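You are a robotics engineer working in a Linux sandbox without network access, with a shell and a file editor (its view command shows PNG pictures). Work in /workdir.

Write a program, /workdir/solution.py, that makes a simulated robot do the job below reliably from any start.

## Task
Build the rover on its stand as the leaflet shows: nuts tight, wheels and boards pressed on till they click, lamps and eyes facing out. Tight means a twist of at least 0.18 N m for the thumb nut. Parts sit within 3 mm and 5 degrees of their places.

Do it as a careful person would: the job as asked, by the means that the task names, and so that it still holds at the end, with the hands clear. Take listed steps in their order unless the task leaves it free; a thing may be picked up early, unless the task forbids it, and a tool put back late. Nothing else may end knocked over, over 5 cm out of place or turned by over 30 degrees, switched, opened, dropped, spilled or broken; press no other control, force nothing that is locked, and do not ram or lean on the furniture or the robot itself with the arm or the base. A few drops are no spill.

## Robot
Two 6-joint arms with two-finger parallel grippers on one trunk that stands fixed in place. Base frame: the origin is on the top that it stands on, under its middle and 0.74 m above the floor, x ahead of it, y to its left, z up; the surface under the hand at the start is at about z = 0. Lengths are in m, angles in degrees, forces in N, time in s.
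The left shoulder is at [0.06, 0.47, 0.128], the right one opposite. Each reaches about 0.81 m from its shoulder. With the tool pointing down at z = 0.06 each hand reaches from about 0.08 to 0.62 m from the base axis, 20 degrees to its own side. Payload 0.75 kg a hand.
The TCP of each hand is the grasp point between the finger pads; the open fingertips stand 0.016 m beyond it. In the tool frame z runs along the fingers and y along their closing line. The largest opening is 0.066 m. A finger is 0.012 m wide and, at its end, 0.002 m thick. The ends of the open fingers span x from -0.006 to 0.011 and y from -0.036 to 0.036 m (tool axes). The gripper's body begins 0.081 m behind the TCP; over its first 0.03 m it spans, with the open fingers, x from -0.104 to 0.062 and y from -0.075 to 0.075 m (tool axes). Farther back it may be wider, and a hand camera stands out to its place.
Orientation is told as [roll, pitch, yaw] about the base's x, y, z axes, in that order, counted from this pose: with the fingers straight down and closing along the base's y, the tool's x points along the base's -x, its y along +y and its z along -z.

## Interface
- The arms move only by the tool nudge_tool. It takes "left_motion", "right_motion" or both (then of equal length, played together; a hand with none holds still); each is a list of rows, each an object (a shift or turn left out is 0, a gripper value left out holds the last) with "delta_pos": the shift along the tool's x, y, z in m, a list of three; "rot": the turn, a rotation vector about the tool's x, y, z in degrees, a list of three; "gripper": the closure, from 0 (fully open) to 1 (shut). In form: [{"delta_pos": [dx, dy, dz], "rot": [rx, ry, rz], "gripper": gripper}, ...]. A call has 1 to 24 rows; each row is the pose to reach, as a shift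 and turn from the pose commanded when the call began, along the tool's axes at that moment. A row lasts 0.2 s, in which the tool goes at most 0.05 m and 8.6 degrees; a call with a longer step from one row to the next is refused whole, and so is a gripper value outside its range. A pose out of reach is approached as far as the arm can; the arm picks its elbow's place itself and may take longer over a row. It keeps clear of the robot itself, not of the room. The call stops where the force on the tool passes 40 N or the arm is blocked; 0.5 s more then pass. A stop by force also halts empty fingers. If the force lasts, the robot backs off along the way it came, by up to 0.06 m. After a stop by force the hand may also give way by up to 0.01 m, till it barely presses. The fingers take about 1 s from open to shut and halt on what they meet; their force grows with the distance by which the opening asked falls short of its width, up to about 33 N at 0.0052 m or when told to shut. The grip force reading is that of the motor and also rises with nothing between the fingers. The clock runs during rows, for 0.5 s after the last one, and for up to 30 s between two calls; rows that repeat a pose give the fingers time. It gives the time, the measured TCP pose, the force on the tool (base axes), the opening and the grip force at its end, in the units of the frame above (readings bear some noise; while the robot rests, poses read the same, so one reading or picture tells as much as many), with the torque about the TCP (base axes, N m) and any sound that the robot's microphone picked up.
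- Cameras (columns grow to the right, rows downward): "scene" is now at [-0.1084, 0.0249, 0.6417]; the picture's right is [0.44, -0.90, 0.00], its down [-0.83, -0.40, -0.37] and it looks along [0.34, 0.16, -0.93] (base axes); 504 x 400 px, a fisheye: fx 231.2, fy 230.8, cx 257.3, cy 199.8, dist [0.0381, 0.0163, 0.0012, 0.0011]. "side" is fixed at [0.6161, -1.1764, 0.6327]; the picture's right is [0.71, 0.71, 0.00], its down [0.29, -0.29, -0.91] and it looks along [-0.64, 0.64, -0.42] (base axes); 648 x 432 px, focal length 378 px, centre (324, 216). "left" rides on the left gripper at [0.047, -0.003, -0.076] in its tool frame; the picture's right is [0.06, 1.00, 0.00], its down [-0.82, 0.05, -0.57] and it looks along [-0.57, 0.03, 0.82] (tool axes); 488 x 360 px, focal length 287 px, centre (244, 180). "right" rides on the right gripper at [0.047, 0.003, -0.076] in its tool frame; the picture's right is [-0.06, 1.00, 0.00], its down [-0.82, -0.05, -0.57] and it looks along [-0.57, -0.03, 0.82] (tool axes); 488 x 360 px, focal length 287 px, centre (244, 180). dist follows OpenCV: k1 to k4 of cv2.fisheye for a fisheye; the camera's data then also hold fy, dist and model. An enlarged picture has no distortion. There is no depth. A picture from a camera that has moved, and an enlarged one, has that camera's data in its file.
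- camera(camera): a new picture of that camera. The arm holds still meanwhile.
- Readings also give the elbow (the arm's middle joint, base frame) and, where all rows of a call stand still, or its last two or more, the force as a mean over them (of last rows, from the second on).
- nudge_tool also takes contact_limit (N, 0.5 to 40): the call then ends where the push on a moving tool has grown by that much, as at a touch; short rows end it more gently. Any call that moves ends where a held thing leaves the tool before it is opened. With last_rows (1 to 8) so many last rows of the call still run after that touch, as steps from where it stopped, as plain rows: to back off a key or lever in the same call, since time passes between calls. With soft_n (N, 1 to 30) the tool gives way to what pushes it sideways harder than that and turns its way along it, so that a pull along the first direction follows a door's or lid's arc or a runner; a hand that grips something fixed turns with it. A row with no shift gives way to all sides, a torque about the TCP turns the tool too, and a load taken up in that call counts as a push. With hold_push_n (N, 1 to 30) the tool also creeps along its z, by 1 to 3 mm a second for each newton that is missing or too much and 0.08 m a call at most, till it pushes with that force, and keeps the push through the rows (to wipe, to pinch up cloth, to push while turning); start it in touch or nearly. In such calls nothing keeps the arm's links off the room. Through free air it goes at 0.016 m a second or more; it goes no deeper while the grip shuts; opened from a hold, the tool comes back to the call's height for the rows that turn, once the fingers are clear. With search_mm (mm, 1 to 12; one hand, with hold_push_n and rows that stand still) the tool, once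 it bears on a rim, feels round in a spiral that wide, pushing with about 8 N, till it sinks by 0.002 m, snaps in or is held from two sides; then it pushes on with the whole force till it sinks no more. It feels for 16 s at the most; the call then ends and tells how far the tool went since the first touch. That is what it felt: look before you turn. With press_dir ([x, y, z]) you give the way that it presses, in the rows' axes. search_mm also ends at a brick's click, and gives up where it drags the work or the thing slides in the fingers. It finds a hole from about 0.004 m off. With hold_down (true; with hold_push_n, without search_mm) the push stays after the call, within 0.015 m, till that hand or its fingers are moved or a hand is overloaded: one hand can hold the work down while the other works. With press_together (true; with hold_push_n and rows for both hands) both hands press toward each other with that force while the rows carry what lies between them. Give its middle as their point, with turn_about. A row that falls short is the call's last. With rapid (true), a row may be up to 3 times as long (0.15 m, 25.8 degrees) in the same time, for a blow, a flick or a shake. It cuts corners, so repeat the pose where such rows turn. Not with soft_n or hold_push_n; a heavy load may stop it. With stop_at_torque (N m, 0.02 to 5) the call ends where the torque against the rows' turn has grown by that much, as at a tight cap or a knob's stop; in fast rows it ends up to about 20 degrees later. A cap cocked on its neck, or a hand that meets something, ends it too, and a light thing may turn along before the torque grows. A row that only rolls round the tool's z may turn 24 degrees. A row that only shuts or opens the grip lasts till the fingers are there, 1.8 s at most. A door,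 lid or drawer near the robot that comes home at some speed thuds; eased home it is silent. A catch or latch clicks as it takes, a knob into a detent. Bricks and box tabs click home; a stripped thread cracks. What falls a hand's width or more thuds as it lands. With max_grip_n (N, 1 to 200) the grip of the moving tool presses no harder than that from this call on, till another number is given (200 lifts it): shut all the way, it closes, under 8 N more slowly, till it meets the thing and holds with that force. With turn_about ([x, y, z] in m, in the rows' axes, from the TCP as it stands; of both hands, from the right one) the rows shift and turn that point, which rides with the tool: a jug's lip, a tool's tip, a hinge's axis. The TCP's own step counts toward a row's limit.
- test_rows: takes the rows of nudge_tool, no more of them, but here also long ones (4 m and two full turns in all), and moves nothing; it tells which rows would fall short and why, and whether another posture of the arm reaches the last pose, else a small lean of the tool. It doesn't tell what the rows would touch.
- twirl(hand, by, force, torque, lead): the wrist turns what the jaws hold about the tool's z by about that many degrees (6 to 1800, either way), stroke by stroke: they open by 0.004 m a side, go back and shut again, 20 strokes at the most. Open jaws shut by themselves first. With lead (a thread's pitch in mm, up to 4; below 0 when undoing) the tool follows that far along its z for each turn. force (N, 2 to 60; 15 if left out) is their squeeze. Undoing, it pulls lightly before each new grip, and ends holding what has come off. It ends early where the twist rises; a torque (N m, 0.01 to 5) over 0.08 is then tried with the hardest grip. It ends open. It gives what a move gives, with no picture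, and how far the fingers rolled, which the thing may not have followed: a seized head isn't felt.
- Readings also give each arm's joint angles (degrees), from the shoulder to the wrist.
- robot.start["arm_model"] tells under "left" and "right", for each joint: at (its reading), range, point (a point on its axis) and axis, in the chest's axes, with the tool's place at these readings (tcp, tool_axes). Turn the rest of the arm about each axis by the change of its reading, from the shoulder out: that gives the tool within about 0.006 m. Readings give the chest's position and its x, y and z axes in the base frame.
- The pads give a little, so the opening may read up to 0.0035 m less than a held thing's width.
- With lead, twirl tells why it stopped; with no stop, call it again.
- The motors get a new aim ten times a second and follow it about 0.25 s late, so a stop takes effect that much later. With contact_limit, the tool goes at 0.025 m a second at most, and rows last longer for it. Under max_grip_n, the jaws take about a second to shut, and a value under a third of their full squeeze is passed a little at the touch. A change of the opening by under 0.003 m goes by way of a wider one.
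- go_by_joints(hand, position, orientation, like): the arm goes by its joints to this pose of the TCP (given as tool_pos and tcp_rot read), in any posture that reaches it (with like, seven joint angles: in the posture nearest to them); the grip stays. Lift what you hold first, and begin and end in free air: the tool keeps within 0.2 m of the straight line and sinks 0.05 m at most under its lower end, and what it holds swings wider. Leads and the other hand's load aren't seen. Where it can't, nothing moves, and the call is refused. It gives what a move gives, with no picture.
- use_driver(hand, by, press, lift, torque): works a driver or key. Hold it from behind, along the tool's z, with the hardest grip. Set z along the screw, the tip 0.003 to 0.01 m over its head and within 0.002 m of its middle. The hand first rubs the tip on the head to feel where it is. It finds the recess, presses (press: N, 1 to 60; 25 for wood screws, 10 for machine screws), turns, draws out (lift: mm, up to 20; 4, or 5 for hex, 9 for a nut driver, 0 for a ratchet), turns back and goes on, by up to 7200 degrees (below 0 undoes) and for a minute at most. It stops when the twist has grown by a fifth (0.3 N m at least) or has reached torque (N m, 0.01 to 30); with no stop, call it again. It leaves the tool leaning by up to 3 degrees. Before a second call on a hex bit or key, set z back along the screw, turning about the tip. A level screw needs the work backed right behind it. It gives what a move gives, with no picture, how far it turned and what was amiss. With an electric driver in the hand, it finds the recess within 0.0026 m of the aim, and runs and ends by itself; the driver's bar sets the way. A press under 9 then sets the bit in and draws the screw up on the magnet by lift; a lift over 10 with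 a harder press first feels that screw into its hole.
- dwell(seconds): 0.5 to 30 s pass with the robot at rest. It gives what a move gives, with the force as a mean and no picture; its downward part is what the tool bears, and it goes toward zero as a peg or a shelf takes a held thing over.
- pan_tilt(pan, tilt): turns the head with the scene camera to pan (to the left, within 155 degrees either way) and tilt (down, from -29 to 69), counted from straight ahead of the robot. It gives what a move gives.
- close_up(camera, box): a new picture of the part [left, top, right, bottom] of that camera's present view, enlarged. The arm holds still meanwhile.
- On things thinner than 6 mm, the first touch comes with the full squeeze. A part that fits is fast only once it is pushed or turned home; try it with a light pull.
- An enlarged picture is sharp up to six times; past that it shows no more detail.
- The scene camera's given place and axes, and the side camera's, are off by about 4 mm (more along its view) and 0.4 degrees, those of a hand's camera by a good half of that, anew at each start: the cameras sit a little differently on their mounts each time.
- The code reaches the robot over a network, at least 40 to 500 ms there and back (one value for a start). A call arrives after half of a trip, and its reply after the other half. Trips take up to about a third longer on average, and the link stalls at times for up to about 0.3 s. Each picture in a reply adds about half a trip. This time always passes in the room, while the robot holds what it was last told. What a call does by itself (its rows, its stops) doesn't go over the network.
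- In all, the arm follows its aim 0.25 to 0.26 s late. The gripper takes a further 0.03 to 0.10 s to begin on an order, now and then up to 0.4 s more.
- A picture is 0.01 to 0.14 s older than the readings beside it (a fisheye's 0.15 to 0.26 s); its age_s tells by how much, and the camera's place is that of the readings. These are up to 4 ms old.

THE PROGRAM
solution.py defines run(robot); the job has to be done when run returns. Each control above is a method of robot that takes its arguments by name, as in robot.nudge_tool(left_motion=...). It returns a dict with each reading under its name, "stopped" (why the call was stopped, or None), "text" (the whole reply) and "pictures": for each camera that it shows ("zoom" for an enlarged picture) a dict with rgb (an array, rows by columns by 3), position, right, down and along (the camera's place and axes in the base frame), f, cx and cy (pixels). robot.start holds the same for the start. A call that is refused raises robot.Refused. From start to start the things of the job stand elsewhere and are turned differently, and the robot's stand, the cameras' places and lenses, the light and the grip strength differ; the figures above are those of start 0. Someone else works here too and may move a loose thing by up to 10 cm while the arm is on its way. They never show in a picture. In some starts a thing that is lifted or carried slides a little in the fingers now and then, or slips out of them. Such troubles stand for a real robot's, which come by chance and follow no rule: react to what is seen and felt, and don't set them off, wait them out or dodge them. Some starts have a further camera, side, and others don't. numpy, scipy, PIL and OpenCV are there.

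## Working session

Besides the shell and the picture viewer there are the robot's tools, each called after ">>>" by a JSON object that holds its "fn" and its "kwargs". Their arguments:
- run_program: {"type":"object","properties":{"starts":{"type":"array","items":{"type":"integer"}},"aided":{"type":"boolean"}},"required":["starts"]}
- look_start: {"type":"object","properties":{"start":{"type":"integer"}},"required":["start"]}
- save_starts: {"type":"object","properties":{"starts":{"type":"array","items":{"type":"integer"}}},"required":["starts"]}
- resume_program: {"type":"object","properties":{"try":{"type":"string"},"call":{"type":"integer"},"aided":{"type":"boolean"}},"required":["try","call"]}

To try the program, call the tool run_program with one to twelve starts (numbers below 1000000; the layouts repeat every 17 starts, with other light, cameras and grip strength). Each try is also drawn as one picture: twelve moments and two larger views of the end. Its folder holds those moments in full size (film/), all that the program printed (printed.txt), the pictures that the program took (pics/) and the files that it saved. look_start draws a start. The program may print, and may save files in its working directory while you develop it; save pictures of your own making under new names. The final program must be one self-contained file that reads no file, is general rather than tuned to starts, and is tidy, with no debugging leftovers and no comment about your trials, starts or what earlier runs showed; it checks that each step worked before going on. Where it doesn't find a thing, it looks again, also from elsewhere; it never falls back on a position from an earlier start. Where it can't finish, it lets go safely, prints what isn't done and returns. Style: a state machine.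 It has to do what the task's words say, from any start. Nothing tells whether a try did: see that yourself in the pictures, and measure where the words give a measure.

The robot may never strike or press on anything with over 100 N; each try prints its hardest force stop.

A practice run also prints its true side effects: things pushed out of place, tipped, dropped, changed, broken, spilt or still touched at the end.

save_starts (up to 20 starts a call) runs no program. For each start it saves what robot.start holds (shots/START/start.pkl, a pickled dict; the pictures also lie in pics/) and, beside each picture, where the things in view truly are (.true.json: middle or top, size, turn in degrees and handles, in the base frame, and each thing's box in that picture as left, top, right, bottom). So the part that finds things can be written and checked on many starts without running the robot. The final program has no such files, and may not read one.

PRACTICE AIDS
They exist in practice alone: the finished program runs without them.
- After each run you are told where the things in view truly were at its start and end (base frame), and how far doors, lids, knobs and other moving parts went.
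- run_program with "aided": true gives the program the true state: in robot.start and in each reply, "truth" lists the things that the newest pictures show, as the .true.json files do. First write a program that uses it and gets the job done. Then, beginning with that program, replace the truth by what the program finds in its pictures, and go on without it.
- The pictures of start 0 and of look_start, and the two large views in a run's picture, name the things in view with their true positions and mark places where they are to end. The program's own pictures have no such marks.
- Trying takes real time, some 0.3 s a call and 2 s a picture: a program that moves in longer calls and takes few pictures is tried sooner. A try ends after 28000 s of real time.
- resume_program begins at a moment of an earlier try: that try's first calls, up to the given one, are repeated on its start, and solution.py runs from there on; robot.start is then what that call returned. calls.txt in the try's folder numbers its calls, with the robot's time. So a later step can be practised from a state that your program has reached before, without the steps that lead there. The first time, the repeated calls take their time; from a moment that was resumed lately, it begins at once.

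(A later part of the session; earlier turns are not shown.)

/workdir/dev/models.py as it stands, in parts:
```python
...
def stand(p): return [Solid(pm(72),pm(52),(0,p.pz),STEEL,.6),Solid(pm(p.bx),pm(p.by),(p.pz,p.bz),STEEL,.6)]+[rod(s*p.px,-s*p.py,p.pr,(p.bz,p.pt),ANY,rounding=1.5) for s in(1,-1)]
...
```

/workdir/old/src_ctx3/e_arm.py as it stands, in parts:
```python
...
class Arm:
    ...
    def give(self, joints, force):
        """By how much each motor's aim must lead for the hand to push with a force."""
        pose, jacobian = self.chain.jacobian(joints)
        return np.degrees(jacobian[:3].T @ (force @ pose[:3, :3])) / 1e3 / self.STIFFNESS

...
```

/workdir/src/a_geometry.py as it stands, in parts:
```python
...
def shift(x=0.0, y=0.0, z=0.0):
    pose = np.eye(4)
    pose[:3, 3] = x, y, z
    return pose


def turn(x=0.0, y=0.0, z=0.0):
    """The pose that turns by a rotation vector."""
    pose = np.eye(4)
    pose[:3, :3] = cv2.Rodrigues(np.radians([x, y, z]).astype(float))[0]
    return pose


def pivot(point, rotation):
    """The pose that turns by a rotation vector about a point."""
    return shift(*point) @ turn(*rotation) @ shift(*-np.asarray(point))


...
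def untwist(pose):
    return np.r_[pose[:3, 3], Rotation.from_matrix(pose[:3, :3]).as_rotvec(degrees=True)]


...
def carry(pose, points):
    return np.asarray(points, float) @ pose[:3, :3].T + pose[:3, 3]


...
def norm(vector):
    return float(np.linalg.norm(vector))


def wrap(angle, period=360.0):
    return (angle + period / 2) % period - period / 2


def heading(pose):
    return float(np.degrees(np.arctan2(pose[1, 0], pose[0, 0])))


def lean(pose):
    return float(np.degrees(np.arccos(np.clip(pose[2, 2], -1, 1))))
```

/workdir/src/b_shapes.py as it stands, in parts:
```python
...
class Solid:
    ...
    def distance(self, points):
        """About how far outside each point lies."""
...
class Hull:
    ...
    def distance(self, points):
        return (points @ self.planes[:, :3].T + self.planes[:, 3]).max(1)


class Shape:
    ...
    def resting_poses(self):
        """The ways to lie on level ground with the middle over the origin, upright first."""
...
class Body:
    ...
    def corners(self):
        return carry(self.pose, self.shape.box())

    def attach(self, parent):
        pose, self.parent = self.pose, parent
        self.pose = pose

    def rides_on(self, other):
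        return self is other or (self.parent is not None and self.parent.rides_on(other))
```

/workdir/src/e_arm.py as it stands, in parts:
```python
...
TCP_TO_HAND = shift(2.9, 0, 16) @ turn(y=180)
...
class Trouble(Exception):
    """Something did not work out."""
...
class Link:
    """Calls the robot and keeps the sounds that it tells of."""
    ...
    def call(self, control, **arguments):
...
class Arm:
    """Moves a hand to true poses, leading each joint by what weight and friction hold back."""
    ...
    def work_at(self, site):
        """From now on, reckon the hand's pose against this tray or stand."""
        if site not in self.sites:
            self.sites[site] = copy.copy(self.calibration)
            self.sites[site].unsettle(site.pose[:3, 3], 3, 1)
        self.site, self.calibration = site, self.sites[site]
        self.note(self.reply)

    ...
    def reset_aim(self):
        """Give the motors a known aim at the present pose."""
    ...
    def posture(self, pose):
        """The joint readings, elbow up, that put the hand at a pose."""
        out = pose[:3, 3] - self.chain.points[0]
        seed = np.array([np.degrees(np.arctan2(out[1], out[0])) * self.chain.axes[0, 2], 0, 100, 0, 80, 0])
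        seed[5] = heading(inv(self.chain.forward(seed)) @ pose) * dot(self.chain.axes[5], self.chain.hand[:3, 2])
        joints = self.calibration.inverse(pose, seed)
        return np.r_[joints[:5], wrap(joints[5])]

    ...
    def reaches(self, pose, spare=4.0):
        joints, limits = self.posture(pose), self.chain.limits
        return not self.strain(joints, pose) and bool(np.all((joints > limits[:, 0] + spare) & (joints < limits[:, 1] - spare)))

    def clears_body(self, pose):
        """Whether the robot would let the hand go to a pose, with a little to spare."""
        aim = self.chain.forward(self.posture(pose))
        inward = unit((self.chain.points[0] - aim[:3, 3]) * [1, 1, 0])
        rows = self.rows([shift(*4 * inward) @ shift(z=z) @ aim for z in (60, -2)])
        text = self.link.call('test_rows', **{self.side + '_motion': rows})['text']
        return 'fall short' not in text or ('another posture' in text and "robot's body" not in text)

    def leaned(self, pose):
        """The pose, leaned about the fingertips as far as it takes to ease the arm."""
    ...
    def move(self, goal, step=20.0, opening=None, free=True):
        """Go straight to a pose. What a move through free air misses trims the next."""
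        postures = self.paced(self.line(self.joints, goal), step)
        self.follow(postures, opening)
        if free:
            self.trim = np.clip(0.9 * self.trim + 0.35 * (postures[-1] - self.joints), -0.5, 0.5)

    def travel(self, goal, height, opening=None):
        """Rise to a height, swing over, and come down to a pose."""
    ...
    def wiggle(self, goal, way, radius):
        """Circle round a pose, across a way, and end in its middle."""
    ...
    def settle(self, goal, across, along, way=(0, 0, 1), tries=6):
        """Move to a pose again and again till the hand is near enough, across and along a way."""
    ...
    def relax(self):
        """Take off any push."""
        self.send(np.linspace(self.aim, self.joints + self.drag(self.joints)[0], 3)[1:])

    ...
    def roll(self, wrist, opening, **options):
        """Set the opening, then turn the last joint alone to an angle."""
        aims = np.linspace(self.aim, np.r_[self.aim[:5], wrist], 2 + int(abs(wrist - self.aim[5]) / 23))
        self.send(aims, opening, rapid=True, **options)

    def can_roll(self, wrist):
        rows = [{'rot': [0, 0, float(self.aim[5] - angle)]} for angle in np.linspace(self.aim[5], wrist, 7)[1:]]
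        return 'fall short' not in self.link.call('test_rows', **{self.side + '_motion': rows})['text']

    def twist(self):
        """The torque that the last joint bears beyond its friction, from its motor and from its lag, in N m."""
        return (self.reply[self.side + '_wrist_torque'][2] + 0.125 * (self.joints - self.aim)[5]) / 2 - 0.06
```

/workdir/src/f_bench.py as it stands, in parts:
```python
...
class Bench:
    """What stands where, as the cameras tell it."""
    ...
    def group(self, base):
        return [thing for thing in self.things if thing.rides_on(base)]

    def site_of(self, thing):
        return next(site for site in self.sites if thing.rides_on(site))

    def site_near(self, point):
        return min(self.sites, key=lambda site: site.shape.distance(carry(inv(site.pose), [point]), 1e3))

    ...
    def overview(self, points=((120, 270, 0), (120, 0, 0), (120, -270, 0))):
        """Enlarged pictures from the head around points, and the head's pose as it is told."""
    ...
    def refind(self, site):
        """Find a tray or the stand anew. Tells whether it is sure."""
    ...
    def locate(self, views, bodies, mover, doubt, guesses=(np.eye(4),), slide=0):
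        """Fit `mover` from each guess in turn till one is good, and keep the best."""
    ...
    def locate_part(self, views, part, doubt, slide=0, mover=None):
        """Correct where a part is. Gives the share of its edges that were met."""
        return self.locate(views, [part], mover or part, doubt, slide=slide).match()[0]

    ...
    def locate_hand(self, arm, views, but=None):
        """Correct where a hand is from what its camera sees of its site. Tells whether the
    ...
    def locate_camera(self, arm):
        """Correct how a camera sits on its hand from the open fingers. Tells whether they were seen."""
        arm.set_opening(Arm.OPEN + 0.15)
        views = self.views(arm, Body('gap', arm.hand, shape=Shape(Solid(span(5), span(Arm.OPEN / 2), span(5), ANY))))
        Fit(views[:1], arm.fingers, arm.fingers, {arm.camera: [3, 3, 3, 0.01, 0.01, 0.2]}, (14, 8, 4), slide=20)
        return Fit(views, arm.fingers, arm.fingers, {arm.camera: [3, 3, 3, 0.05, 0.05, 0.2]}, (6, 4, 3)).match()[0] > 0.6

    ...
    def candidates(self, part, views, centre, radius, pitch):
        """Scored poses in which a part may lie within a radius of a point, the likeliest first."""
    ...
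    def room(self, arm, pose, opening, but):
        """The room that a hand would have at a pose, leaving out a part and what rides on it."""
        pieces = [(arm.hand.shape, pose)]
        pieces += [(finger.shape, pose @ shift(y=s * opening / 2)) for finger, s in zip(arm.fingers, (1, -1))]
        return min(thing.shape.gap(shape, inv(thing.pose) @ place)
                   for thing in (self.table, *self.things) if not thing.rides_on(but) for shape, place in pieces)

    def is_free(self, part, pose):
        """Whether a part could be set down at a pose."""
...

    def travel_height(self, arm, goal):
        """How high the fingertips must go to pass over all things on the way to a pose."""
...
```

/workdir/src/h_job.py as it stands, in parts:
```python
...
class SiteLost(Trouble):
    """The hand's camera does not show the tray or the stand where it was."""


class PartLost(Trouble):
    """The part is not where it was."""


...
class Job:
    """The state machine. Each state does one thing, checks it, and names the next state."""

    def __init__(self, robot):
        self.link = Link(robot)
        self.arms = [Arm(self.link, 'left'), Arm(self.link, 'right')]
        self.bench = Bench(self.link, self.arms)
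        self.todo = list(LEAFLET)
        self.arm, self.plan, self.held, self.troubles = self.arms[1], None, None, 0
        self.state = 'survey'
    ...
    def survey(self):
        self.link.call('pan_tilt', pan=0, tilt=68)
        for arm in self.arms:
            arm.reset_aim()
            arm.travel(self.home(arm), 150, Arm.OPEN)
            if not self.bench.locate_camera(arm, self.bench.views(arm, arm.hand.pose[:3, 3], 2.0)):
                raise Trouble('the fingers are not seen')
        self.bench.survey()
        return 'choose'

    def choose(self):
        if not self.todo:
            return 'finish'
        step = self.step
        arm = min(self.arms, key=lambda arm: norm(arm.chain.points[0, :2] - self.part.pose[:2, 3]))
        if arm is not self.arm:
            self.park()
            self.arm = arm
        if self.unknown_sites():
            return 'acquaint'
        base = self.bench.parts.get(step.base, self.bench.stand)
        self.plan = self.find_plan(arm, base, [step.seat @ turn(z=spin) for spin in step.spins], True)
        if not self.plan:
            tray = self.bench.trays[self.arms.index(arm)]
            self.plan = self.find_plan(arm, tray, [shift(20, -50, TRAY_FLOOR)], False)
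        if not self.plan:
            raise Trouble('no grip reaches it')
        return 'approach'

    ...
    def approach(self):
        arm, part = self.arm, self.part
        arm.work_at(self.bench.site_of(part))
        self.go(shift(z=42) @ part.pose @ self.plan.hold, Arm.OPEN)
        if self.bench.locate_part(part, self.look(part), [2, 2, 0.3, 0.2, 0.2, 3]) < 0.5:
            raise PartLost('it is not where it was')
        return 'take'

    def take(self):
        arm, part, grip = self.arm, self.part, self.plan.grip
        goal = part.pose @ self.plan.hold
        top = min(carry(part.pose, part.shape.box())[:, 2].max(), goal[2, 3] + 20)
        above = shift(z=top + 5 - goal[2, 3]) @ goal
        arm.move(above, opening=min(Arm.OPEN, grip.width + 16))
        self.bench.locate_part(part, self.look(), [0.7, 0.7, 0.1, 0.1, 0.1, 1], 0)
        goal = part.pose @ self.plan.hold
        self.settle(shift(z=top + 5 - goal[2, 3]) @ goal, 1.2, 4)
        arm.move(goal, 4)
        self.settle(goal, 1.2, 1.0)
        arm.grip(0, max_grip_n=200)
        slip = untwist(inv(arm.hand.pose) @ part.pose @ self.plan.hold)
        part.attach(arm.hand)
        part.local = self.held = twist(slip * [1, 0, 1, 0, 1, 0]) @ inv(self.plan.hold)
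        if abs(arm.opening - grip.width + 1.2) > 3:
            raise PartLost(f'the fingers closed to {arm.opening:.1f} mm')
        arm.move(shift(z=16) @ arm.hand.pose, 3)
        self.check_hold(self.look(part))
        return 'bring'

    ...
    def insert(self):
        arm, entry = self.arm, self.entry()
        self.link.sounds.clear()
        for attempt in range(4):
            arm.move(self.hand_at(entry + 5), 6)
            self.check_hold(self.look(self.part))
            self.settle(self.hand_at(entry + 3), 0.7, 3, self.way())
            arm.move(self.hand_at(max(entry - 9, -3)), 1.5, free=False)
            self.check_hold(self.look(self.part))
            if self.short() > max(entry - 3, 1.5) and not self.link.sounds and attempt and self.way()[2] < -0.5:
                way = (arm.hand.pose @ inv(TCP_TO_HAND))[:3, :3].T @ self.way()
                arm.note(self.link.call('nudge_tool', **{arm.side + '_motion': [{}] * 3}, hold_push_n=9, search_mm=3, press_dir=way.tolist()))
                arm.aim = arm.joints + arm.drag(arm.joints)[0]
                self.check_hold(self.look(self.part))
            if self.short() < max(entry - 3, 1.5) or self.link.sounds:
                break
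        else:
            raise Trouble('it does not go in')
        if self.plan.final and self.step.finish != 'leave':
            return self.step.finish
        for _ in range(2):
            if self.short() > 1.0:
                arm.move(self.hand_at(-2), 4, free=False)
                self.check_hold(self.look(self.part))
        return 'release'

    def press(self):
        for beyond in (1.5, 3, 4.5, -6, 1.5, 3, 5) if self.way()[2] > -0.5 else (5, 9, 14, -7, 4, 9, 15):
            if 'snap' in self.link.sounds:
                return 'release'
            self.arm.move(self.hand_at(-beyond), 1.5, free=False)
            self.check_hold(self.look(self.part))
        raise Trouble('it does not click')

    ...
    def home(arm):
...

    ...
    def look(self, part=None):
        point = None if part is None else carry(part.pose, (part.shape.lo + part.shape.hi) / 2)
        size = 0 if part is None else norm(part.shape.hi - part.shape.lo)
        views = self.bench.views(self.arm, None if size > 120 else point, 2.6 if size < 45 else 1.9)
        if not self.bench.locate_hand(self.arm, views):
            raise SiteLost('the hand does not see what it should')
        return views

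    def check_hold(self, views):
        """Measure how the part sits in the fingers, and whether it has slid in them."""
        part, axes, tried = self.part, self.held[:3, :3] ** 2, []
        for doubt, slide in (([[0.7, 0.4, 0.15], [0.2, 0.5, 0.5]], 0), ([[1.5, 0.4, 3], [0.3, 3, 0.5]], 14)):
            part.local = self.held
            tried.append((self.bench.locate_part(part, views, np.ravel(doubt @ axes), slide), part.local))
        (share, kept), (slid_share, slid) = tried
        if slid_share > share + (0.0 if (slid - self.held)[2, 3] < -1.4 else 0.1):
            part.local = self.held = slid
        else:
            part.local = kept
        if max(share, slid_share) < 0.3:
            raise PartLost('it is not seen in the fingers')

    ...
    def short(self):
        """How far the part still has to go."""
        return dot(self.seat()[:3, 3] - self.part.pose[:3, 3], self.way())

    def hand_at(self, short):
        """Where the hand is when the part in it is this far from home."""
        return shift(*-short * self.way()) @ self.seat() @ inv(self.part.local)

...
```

```bash
cd /workdir && cat > src/g_leaflet.py <<'E'


# ---------------------------------------------------------------- the leaflet

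@dataclass
class Grip:
    """A way to hold a part: the pads meet it at `point`, `width` apart, with the hand turned
    by `yaw` and the fingertips `depth` beyond the point. Grips of low `cost` are preferred."""

    point: tuple
    yaw: float
    width: float
    depth: float
    cost: float = 0.0


@dataclass(eq=False)
class Step:
    """`part` goes to `seat` on `base`, along `way` in the base's axes. It first meets its
    lead-in `entry` before it is home; `finish` names the state that takes it from there."""

    part: str
    base: str
    seat: np.ndarray
    entry: float
    grips: tuple
    finish: str = 'lower'
    likes: tuple = (np.eye(4),)  # turns that leave the part as it is
    way: tuple = (0, 0, -1)


EIGHTHS = tuple(turn(z=angle) for angle in range(0, 360, 45))
SPACER_LIKES = EIGHTHS + tuple(pivot(SPACER.middle, (180, 0, 0)) @ like for like in EIGHTHS)
WHEEL_LIKES = tuple(turn(y=angle) for angle in range(0, 360, 30))
MOTOR_GRIPS = (Grip((-1, 0, 16), 0, 18.8, 4.5), Grip((-0.15, 0, 14), 90, 63.5, 4.5, 6))
WHEEL_GRIPS = (Grip((0, 0, 0), 90, 59.6, 9),)
SPACER_GRIPS = tuple(Grip((0, 0, 20), yaw, 15.9, 7) for yaw in (0, 45, 90, 135))
BATTERY_GRIPS = (Grip((0, 0, 20), 90, 57.4, 5), Grip((0, 0, 26), 0, 33.6, 2.5, 3))
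NUT_GRIPS = (Grip((-0.8, 0, 10), 0, 25.2, 4),)
COMPUTER_GRIPS = (Grip((0, 0, 8), 0, 29.6, 2.5), Grip((0, 0, 6), 90, 59.6, 3.5, 3))
GREEN_BOARD_GRIPS = (Grip((0, 0, 5), 0, 29.6, 3), Grip((0, 0, 6), 90, 60, 3, 3))
SMALL_BOARD_GRIPS = (Grip((0, 0, 6), 0, 21.7, 3.5), Grip((0, 0, 6), 90, 15.7, 3.5, 3))
BAR_GRIPS = (Grip((-1.5, 0, 11), 0, 51.6, 4), Grip((0, 0, 12), 90, 6.3, 4, 3))
FINDER_GRIPS = (Grip((0, 0, 14), 0, 43.8, 5), Grip((-3.5, 12, 18), 90, 15, 3, 3))

LEAFLET = (
    Step('chassis', 'stand', shift(z=31), 8, (Grip((-8, 0, 12), 0, 41, 6),)),
    Step('right motor', 'chassis', shift(9, -30, 3), 15.2, MOTOR_GRIPS),
    Step('left motor', 'chassis', shift(9, 30, 3), 15.2, MOTOR_GRIPS),
    Step('right wheel', 'right motor', shift(-21, -27, 11.2), 7.3, WHEEL_GRIPS, 'press', WHEEL_LIKES, (0, 1, 0)),
    Step('left wheel', 'left motor', shift(-21, 27, 11.2) @ turn(z=180), 7.3, WHEEL_GRIPS, 'press', WHEEL_LIKES, (0, -1, 0)),
    Step('rear spacer', 'chassis', shift(54, 0, 3), 48, SPACER_GRIPS, likes=SPACER_LIKES),
    Step('front spacer', 'chassis', shift(-54, 0, 3), 48, SPACER_GRIPS, likes=SPACER_LIKES),
    Step('battery', 'chassis', shift(z=3), 15.2, BATTERY_GRIPS, likes=EIGHTHS[::4]),
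    Step('deck', 'chassis', shift(z=37), 14, (Grip((-5, 0, 4), 0, 59.8, 5),)),
    Step('rear nut', 'chassis', shift(54, 0, 40), 11, NUT_GRIPS, 'screw', EIGHTHS),
    Step('front nut', 'chassis', shift(-54, 0, 40), 11, NUT_GRIPS, 'screw', EIGHTHS),
    Step('computer', 'deck', shift(z=3), 5.8, COMPUTER_GRIPS, 'press'),
    Step('green board', 'computer', shift(z=11), 4.3, GREEN_BOARD_GRIPS, 'press'),
    Step('purple board', 'green board', shift(18, 0, 9.8), 4.9, SMALL_BOARD_GRIPS, 'press'),
    Step('blue board', 'green board', shift(-18, 0, 9.8), 4.9, SMALL_BOARD_GRIPS, 'press'),
    Step('left light bar', 'deck', shift(0, 24.3, 3) @ turn(z=-90), 4.6, BAR_GRIPS),
    Step('right light bar', 'deck', shift(0, -24.3, 3) @ turn(z=90), 4.6, BAR_GRIPS),
    Step('range finder', 'deck', shift(-76, 0, 3), 6.7, FINDER_GRIPS),
)
E
rm src/h_job.py
cat > src/h_planner.py <<'E'


# ---------------------------------------------------------------- planning

@dataclass
class Plan:
    """How a step is done: by which arm, with the hand at `hold` in the part's frame, after
    that frame is renamed by the turn `like`."""

    step: Step
    arm: Arm
    width: float
    hold: np.ndarray
    like: np.ndarray


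class Planner:
    """Finds an arm and a grip that take a part to its seat, or else to a better place."""

    TAKING_GAP, LEAVING_GAP = 16.0, 7.0  # how much wider than a part the fingers stand

    def __init__(self, bench, step):
        self.bench, self.step, self.part, self.answers = bench, step, bench.named[step.part], {}

    def plan(self):
        pose = self.part.pose
        return next(chain(self.transfers(pose, [self.step], 32), self.relays(), self.transfers(pose, [self.step], 55)), None)

    def seat(self, step):
        return self.bench.named[step.base].pose @ step.seat

    def holds(self):
        """Each cost, width and hold. A steep hold takes the part at half height."""
        for grip, spin, tilt in product(self.step.grips, (0, 180), np.arange(-180, 180, 7.5)):
            steep = abs(tilt) > 32
            point = (*grip.point[:2], self.part.shape.middle[2]) if steep else grip.point
            for rank, depth in enumerate((grip.depth, 0, -2.5) if steep else [grip.depth]):
                hold = shift(*point) @ turn(z=grip.yaw + spin) @ turn(y=tilt) @ shift(z=-depth)
                yield grip.cost + 2 * rank, grip.width, hold

    def transfers(self, pose, steps, most_lean):
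        """The plans that work for any of these steps from a pose, the easiest first."""
        def effort(hand):
            return lean(hand) / 10 + abs(heading(hand)) / 90

        seats, options = np.array([self.seat(step) for step in steps]), []
        for like, (cost, width, hold) in product(self.step.likes, list(self.holds())):
            first = pose @ like @ hold
            if lean(first) < most_lean:
                cost += effort(first) + lean(like) / 30
                for index in np.flatnonzero(seats[:, 2] @ hold[:, 2] > np.cos(np.radians(most_lean))):
                    last = seats[index] @ hold
                    options.append((cost + effort(last) + norm((last - first)[:2, 3]) / 100, steps[index], width, hold, like))
        options = sorted(options, key=itemgetter(0))[:6000]
        for arm in sorted(self.bench.arms, key=lambda arm: arm.distance(pose)):
            plans = (Plan(step, arm, *grasp) for _, step, *grasp in options)
            yield from (plan for plan in plans if self.works(plan, pose))

    def works(self, plan, pose):
        arm, step = plan.arm, plan.step
        first, last = pose @ plan.like @ plan.hold, self.seat(step) @ plan.hold
        before = shift(*self.bench.named[step.base].pose[:3, :3] @ step.way * -(step.entry + 4)) @ last
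        return (all(self.ask(Arm.reaches, arm, hand) for hand in (first, shift(z=22) @ first, last, before))
                and self.ask(self.has_room, arm, first, plan.width + self.LEAVING_GAP)
                and self.ask(self.has_room, arm, last, plan.width + self.LEAVING_GAP)
                and (step is self.step or self.helps(step))
                and all(self.ask(Arm.clears_body, arm, hand) for hand in (first, last)))

    def ask(self, question, arm, hand, *more):
        """Ask a question about a hand's pose only once."""
        key = question, arm, tuple((hand * [100, 100, 100, 2]).round().ravel()), more
        if key not in self.answers:
            self.answers[key] = question(arm, hand, *more)
        return self.answers[key]

    def has_room(self, arm, hand, opening):
        return self.bench.room(arm, hand, min(Arm.OPEN, opening), self.part) > 0.7

    def helps(self, relay):
        """Whether a relay sets the part more upright, or where it can be taken to its seat."""
        if relay not in self.answers:
            self.answers[relay] = self.askew(self.part.pose) > 25 or any(self.transfers(self.seat(relay), [self.step], 32))
        return self.answers[relay]

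    def askew(self, pose):
        return min(lean(pose @ like) for like in self.step.likes)

    def relays(self):
        """The plans that set the part down to take it anew: where it was packed, or on free ground."""
        bench, part = self.bench, self.part
        rests = [rest for rest in part.shape.resting_poses() if lean(rest) < max(25, self.askew(part.pose) - 45)]
        spots = [part.middle[:2], *product((110, 170, 230), range(-240, 241, 60))]
        poses = [shift(*spot, bench.ground(spot)) @ turn(z=angle) @ rest
                 for spot, rest, angle in product(spots, rests, range(0, 360, 45))]
        poses = [bench.packed(part), *(pose for pose in poses if bench.is_free(part, pose))]
        yield from self.transfers(part.pose, [self.setting_down(pose) for pose in poses], 55 if self.askew(part.pose) > 25 else 32)

    def setting_down(self, pose):
        site = self.bench.site_near(pose[:3, 3])
        return replace(self.step, base=site.name, seat=inv(site.pose) @ pose, entry=8, finish='lower', way=(0, 0, -1))
E
cat > src/i_job.py <<'E'


# ---------------------------------------------------------------- the job

class SiteLost(Trouble):
    """The hand's camera does not show the tray or the stand where it was."""


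class PartLost(Trouble):
    """The part is not where it was."""


class Job:
    """The state machine. Each state does one thing, checks it, and names the next state."""

    MOST_SETBACKS = 9  # for one step
    NUT_OPENING = 34.0
    NUT_RISE = 6.2  # how high a nut rests on the start of its thread, whose pitch is 1 mm
    NUT_TORQUE = 0.29  # N m

    def __init__(self, robot):
        self.link = Link(robot)
        self.arms = [Arm(self.link, 'left'), Arm(self.link, 'right')]
        self.bench = Bench(self.link, self.arms)
        self.todo, self.reviewed = list(LEAFLET), False
        self.arm, self.plan, self.origin, self.held = self.arms[1], None, None, None
        self.trouble, self.setbacks, self.lost = None, 0, False
        self.open_latches, self.turned = 0, 0.0
        self.state = 'survey'

    def run(self):
        while self.state:
            try:
                self.state = getattr(self, self.state)()
            except Trouble as trouble:
                self.trouble, self.setbacks = trouble, self.setbacks + 1
                self.lost = self.lost or isinstance(trouble, PartLost)
                if self.setbacks > self.MOST_SETBACKS + 6:
                    self.state = 'report'
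                elif self.state != 'survey':
                    self.state = 'retreat'

    # States: finding the way

    def survey(self):
        """Clear the head's view, and find the trays and the stand."""
        self.link.call('pan_tilt', pan=(0, 15, -15)[self.setbacks % 3], tilt=68)
        for arm in self.arms:
            arm.reset_aim()
            arm.travel(shift(x=-15 * (self.setbacks % 3)) @ arm.home, 150, Arm.OPEN)
            if not self.bench.locate_camera(arm):
                raise Trouble('the fingers are not seen')
        if not self.bench.survey():
            raise Trouble('the kit is not found')
        self.setbacks = 0
        return 'choose'

    def choose(self):
        """Pick the arm and the grip for the next part."""
        while self.todo and self.todo[0].finish == 'squeeze' and self.unlatched() <= 0:
            self.todo.pop(0)
        if self.setbacks > self.MOST_SETBACKS or (self.reviewed and not self.todo):
            return 'finish'
        if not self.todo:
            return 'review'
        if self.lost:
            return 'search'
        plan = Planner(self.bench, self.todo[0]).plan()
        if not plan:
            raise PartLost('no grip reaches it')
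        self.use(plan.arm)
        if self.unknown_sites():
            return 'acquaint'
        self.plan, self.part.local = plan, self.part.local @ plan.like
        return 'approach'

    def acquaint(self):
        """Let an arm learn where its hand truly is over a tray or the stand."""
        arm, site = self.arm, self.unknown_sites()[0]
        arm.work_at(site)
        if site is self.bench.stand:
            self.go(site.pose @ shift(-25, 0, max(125, self.bench.top(site) + 50)))
            self.look()
            self.go(site.pose @ shift(-25, 0, self.bench.top(site) + 20))
        else:
            self.go(shift(150, np.sign(site.pose[1, 3]) * 235, 140))
        self.look()
        arm.known.add(site)
        return 'choose'

    # States: moving a part

    def approach(self):
        """Bring the open hand over the part, and see that it is there."""
        part = self.part
        self.arm.work_at(self.bench.site_of(part))
        self.go(part.pose @ self.plan.hold @ shift(z=42), Arm.OPEN)
        if self.bench.locate_part(self.look(part), part, [2, 2, 0.3, 0.2, 0.2, 3], [5, 5, 0.5, 1, 1, 10]) < 0.5:
            raise PartLost('it is not where it was')
        return 'take'

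    def take(self):
        """Close the fingers on the part, see how it sits in them, and lift it."""
        arm, part, plan = self.arm, self.part, self.plan
        rise = shift(z=min(carry(inv(plan.hold), part.shape.box())[:, 2].max(), 20) + 5)
        arm.move(part.pose @ plan.hold @ rise, opening=self.widest_opening())
        self.bench.locate_part(self.look(), part, [0.7, 0.7, 0.1, 0.1, 0.1, 1])
        goal = part.pose @ plan.hold
        arm.settle(goal @ rise, 1.2, 4)
        arm.move(goal, 4)
        arm.settle(goal, 1.2, 1.0)
        arm.grip(0, max_grip_n=200)
        if not self.grips():
            raise PartLost(f'the fingers closed to {arm.opening:.1f} mm')
        self.origin, entered = part.pose, self.is_entered()
        views = self.look(part)
        slip = untwist(inv(arm.hand.pose) @ part.pose @ plan.hold)
        part.pose = arm.hand.pose @ twist(slip * [1, 0, 1, 0, 1, 0]) @ inv(plan.hold)
        arm.pads.local = shift(z=3)
        part.attach(arm.pads)
        self.bench.locate_part(views, part, [0.7, 0.4, 0.15, 0.3, 0.7, 0.7], [2, 0.5, 1, 1, 6, 1])
        self.held = arm.pads.local
        if entered:
            return plan.step.finish
        arm.move(shift(z=16) @ arm.hand.pose, 3)
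        return 'bring'

    def bring(self):
        """Carry the part to where both it and its seat are in sight."""
        self.arm.work_at(self.bench.site_of(self.base))
        gate = self.hand_at(self.plan.step.entry + 5)
        aside = shift(-25, 30) if self.part.shape.size > LARGE else shift()
        self.go(shift(z=30 if self.is_sideways() else 18) @ gate @ aside)
        self.check_hold()
        return 'insert'

    def insert(self):
        """Feel the part into its lead-in."""
        arm, entry = self.arm, self.plan.step.entry
        for attempt in range(5):
            arm.move(self.hand_at(entry + 5), 6)
            self.check_hold()
            arm.settle(self.hand_at(entry + 2.5), 0.7, 2, self.way())
            snaps = self.link.sounds.count('snap')
            for radius in 0, 1.8 + 0.5 * attempt:
                self.push(entry - 5, radius)
                if self.short() < entry - 2.5 or self.link.sounds.count('snap') > snaps:
                    return self.plan.step.finish
        raise Trouble('it does not go in')

    def lower(self):
        """Set the part all the way down."""
        for radius in 0, 1.2, 2:
            self.push(-3 - radius, radius)
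            if self.short() < 1.3:
                return 'release'
        if self.short() > 2.2 and self.is_final():
            raise Trouble('it does not go home')
        return 'release'

    def press(self):
        """Press the part on till it clicks; with no click, try it with a light pull."""
        for beyond in (1.5, 3, 4.5) if self.is_sideways() else (4, 8, 12):
            for radius in 0, 1.2:
                if self.unlatched() > 0:
                    self.push(-beyond, radius)
            if 'snap' in self.link.sounds and self.short() < 2.5:
                return 'release'
        self.push(7)
        if self.short() > 3.5:
            raise Trouble('it does not click')
        self.push(-1)
        return 'release'

    def squeeze(self):
        """Press a part again that may have popped off its latch."""
        for radius in 0, 1.2:
            if self.unlatched() > 0:
                self.push(-3 if self.is_sideways() else -5, radius)
        return 'release'

    def release(self):
        """Open the fingers and draw them clear."""
        self.let_go(self.plan.width + Planner.LEAVING_GAP)
        self.back_off()
        return 'inspect'

    def inspect(self):
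        """See that the part stayed in its place."""
        part = self.part
        self.go(self.seat() @ self.plan.hold @ shift(z=42), Arm.OPEN)
        part.pose = self.seat()
        if self.bench.locate_part(self.look(part), part, [0.7, 0.7, 0.1, 0.1, 0.1, 1.5], [3, 3, 3, 6, 6, 6]) < 0.4:
            raise PartLost('it is not in its place')
        if not self.is_final():
            self.setbacks += 1
        elif self.is_home():
            self.tick_off()
        else:
            raise Trouble('it sits askew')
        return 'choose'

    # States: a nut

    def screw(self):
        """Run the nut most of the way down with wide, light strokes."""
        if not self.turned:
            self.push(self.NUT_RISE - 3)
        self.let_go(self.NUT_OPENING)
        middle = float(np.clip(self.arm.joints[5], -80, 80))
        self.straddle(middle, TCP_TO_HAND[0, 3], 10.5)
        first, last = (next(middle + side * half for half in (90, 60, 25) if half == 25 or self.arm.can_roll(middle + side * (half + 3)))
                       for side in (1, -1))
        while self.turned + first - last < 360 * (self.NUT_RISE - 0.6) and not self.stroke(first, last):
            self.straddle(middle, TCP_TO_HAND[0, 3], 10.5)
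        return 'snug'

    def snug(self):
        """Turn the nut with short strokes till it binds."""
        middle = self.square_wrist()
        for _ in range(24):
            self.straddle(middle, 0.8, 5.5)
            if self.stroke(middle + 24, middle - 24):
                return 'tighten'
        raise Trouble('it does not come down')

    def tighten(self):
        """Twist the nut with a hard grip on its flats till the wrist feels enough torque."""
        arm, middle = self.arm, self.square_wrist()
        for _ in range(6):
            first = middle + 12 + wrap(arm.joints[5] - middle - 12, 45)
            self.straddle(first, 0.8, 5.5)
            arm.grip(0, max_grip_n=200)
            if not self.grips():
                raise PartLost('it is not on its post')
            for wrist in np.arange(first - 3, middle - 32, -3):
                arm.roll(wrist, 0)
                if arm.twist() > self.NUT_TORQUE:
                    return 'release'
            arm.relax()
        raise Trouble('it does not get tight')

    # States: setbacks and the end

    def retreat(self):
        """Get clear after a trouble, and look at the bench anew from the head."""
        arm, trouble = self.arm, self.trouble
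        arm.reset_aim()
        if self.is_carrying() and not self.grips():
            self.part.attach(self.bench.site_near(self.part.middle))
            self.lost = True
        elif self.is_carrying() and (self.is_home() or self.setbacks > self.MOST_SETBACKS + 3):
            self.let_go(self.plan.width + Planner.LEAVING_GAP)
        if not self.is_carrying():
            arm.grip(min(Arm.OPEN, arm.opening + 8))
            self.back_off()
        elif norm((self.seat() - self.part.pose)[:3, 3]) < self.plan.step.entry + 2:
            arm.move(self.hand_at(self.plan.step.entry + 5), 3)
        self.go(arm.home)
        if arm.site:
            self.bench.refind(arm.site)
        if not self.is_carrying():
            return 'choose'
        self.lost = False
        if self.is_final() and (not isinstance(trouble, SiteLost) or self.setbacks > 2):
            self.plan = replace(self.plan, step=Planner(self.bench, self.todo[0]).setting_down(self.origin))
        return 'bring'

    def search(self):
        """Look for a lost part from the head, then at the likeliest places from a hand."""
        bench, part = self.bench, self.part
        last = part.pose
        centre = np.r_[part.middle[:2], 10]
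        for _, pose in bench.candidates(part, bench.overview([centre])[0], centre, 130, 2)[:3]:
            part.pose = pose
            self.use(min(self.arms, key=lambda arm: arm.distance(pose)))
            self.arm.work_at(bench.site_near(part.middle))
            self.go(self.vantage(part), Arm.OPEN)
            views = self.look()
            part.pose = bench.candidates(part, views, part.middle, 20, part.shape.size / 50)[0][1]
            part.attach(self.arm.site)
            if bench.locate_part(views, part, [1, 1, 0.3, 0.5, 0.5, 2]) > 0.6:
                self.lost = False
                return 'choose'
        part.pose = last
        raise PartLost('it is not found')

    def review(self):
        self.reviewed = True
        return 'choose'

    def finish(self):
        self.go(self.arm.home, Arm.OPEN)
        return 'report'

    def report(self):
        if self.todo:
            print(f'Stopped at the {self.todo[0].part}: {self.trouble}.')
            print('Not done:', ', '.join(step.part for step in self.todo))
        else:
            print('The rover is built.')

    # What the states ask

    @property
    def part(self):
        return self.bench.named[self.todo[0].part]

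    @property
    def base(self):
        return self.bench.named[self.plan.step.base]

    def seat(self):
        return self.base.pose @ self.plan.step.seat

    def way(self):
        return self.base.pose[:3, :3] @ self.plan.step.way

    def short(self):
        """How far the part still has to go."""
        return dot(self.seat()[:3, 3] - self.part.pose[:3, 3], self.way())

    def hand_at(self, short):
        """Where the hand is when the part in it is this far from home."""
        return shift(*-short * self.way()) @ self.seat() @ inv(self.part.pose) @ self.arm.hand.pose

    def is_final(self):
        return self.plan.step is self.todo[0]

    def is_sideways(self):
        return self.way()[2] > -0.5

    def is_carrying(self):
        return bool(self.todo) and self.part.rides_on(self.arm.hand)

    def is_in_line(self):
        """Whether the part is on the way to its seat on the rover, and turned as it should be."""
        off = inv(self.seat()) @ self.part.pose
        turned = min(norm(untwist(off @ like)[3:]) for like in self.plan.step.likes)
        return self.is_final() and turned < 4.5 and norm(off[:3, 3]) ** 2 - self.short() ** 2 < 2.5 ** 2

    def is_entered(self):
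        return self.is_in_line() and -3 < self.short() < max(2.5, self.plan.step.entry - 2.5)

    def is_home(self):
        return self.is_in_line() and abs(self.short()) < 2.5

    def grips(self):
        """Whether the fingers stand as far apart as the part is wide, less what the pads give."""
        return abs(self.arm.opening + 1.2 - self.plan.width) < 3

    def unlatched(self):
        """How many latches are open, going by the clicks and pops."""
        sounds = self.link.sounds
        return self.open_latches + (self.todo[0].finish == 'press') + sounds.count('pop') - sounds.count('snap')

    def unknown_sites(self):
        return [site for site in (self.bench.site_of(self.part), self.bench.stand) if site not in self.arm.known]

    def widest_opening(self):
        """How far the fingers may open round the part."""
        hand = self.part.pose @ self.plan.hold
        openings = np.minimum(Arm.OPEN, self.plan.width + np.linspace(Planner.TAKING_GAP, Planner.LEAVING_GAP, 4))
        return next((opening for opening in openings if self.bench.room(self.arm, hand, opening, self.part) > 2), openings[-1])

    def vantage(self, part):
        """A pose from which the hand sees a part from above."""
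        above = shift(*part.middle[:2], max(part.corners[:, 2].max() + 40, self.bench.top(self.arm.site) + 15))
        poses = [above @ turn(z=angle) for angle in (0, 45, -45, 90, -90, 135, -135)]
        return next((pose for pose in poses if self.arm.reaches(pose) and self.arm.clears_body(pose)), above)

    def square_wrist(self):
        """The wrist's angle at which the fingers close across the rover."""
        return float(np.clip(self.arm.posture(self.seat() @ self.plan.hold)[5], -135, 135))

    # What the states do

    def use(self, arm):
        """Change arms, parking the other one."""
        if arm is not self.arm:
            self.go(self.arm.home)
            self.arm = arm

    def go(self, goal, opening=None):
        arm = self.arm
        if norm((goal - arm.hand.pose)[:2, 3]) < 6 and norm(untwist(inv(goal) @ arm.hand.pose)[3:]) < 5:
            arm.move(arm.leaned(goal), opening=opening)
        else:
            arm.travel(goal, self.bench.travel_height(arm, goal), opening)

    def look(self, part=None):
        """Take pictures from the hand, and correct from them where it is."""
        views = self.bench.views(self.arm, part)
        self.orient(views)
        return views

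    def orient(self, views):
        if not self.bench.locate_hand(self.arm, views, self.part if self.todo else None):
            raise SiteLost('the hand does not see what it should')

    def check_hold(self, shoved=False):
        """Measure how the part sits in the fingers. After a shove, the stand may have slid."""
        bench, part, pads = self.bench, self.part, self.arm.pads
        if not self.grips():
            raise PartLost('it has left the fingers')
        views, pads.local = bench.views(self.arm, part), self.held
        if shoved:
            bench.locate(views, bench.group(bench.stand), bench.stand, FLAT * 1.5, slide=10)
        self.orient(views)
        nod = np.clip(part.shape.size / 100, 0.5, 1.5)
        share = bench.locate_part(views, part, [0.12, 0.3, 1.5, 0.3, nod, 0.5], [1.5, 0.5, 3, 1, 8, 1])
        if np.abs(untwist(inv(self.held) @ pads.local)).max() > 1.4:
            self.held = pads.local
        if share < 0.3 and self.is_final():
            raise Trouble('it is not seen in the fingers')

    def push(self, short, radius=0.0):
        """Aim the part this far short of home, circling if a radius is given, and see where it got to."""
        goal = self.hand_at(short)
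        self.arm.move(goal, np.clip(abs(self.short() - short) / 8, 1.5, 4), free=False)
        if radius:
            self.arm.wiggle(goal, self.way(), radius)
        self.check_hold(self.is_sideways())

    def let_go(self, opening):
        self.arm.relax()
        self.part.attach(self.base)
        self.arm.grip(min(Arm.OPEN, opening))

    def back_off(self):
        self.arm.move(self.arm.leaned(self.arm.hand.pose @ shift(z=25)), 4)

    def straddle(self, wrist, ahead, height):
        """Set the open fingertips round the nut, at a height over the deck, its axis `ahead` of their middle."""
        arm = self.arm
        arm.roll(wrist, self.NUT_OPENING)
        self.look()
        goal = shift(*self.seat()[:3, 3]) @ turn(z=heading(arm.hand.pose)) @ shift(-ahead, 0, height)
        if norm((goal - arm.hand.pose)[:3, 3]) > 1.2:
            arm.settle(goal, 0.8, 0.7, tries=8)
            arm.relax()

    def stroke(self, first, last):
        """Turn the nut with a light grip from one angle of the wrist to another. Tells whether it binds."""
        arm = self.arm
        arm.roll(first, self.NUT_OPENING)
        arm.roll(last, 0, max_grip_n=10)
        if not self.grips():
            raise PartLost('it is not on its post')
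        self.turned += first - last
        self.part.pose = self.seat() @ shift(z=max(0, self.NUT_RISE - self.turned / 360))
        return (arm.joints - arm.aim)[5] > 1.1

    def tick_off(self):
        """Close a step. If a latch has popped, the pressed parts are to be pressed again."""
        unlatched, step = self.unlatched(), self.todo.pop(0)
        self.setbacks, self.turned = 0, 0.0
        if self.todo and self.todo[0].finish == 'squeeze':
            return
        self.open_latches = max(0, unlatched) if 'pop' in self.link.sounds else 0
        self.link.sounds.clear()
        pressed = [other for other in LEAFLET if other.finish == 'press' and other not in self.todo]
        self.todo[:0] = [replace(other, finish='squeeze') for other in sorted(pressed, key=lambda other: other.way != step.way)]


def run(robot):
    Job(robot).run()
E
sed -n '/def screw/,/def release/p' old/src_ctx3/h_job.py; grep -n "def roll" -A14 old/src_ctx3/e_arm.py
```

```text
    def screw(self):
        arm, nut = self.arm, self.part
        nut.attach(self.plan.base)
        nut.local = self.plan.seat
        wrist = arm.joints[5]
        middle = np.clip(-wrist, -60, 60)
        high = arm.hand.pose[2, 3] - self.seat()[2, 3]
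        arm.roll(self.stroke(0, middle - 90, high - 1), 0, max_grip_n=10)
        here = middle - 90
        for count in range(60):
            first, last, high = (middle + 90, middle - 90, 11.5) if count < 8 else (30, -30, 5.5)
            if count == 8:
                arm.roll(self.stroke(here, 0, 11.5), 34)
                self.look()
                here = 0
            arm.roll(self.stroke(here, first, high), 34 if count < 8 else 32)
            here = last
            try:
                arm.roll(self.stroke(first, last, high), 0, max_grip_n=10, **({} if count < 8 else {'stop_at_torque': 0.12}))
            except Stopped:
                break
            if abs((arm.aim - arm.joints)[5]) > 2:
                break
        return 'tighten'

    def tighten(self):
        arm = self.arm
        arm.roll(self.stroke(heading(inv(self.seat() @ self.plan.hold) @ arm.hand.pose), 25, 5.5), 32)
        arm.grip(0, max_grip_n=200)
        for angle in range(23, -30, -2):
            arm.roll(self.stroke(angle + 2, angle, 5.5), 0)
            if abs(arm.reply[arm.side + '_wrist_torque'][2]) > 0.4:
                break
        return 'release'

    def release(self):
345:    def roll(self, poses, opening, **options):
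346-        """Set the opening, then turn briskly through poses about the fingers' axis."""
347-        postures = [self.posture(pose) for pose in poses]
348-        self.send([self.aim] + [joints + self.drag(joints)[0] for joints in postures], opening, rapid=True, **options)
349-        self.trim = np.clip(self.trim + 0.3 * (postures[-1] - self.joints) * [1, 1, 1, 1, 1, 0], -0.8, 0.8)
350-
351-    def relax(self):
352-        self.push([0, 0, 0], 2)
353-
354-    def grip(self, opening, **options):
355-        self.send([self.aim] * 2, opening, **options)
```

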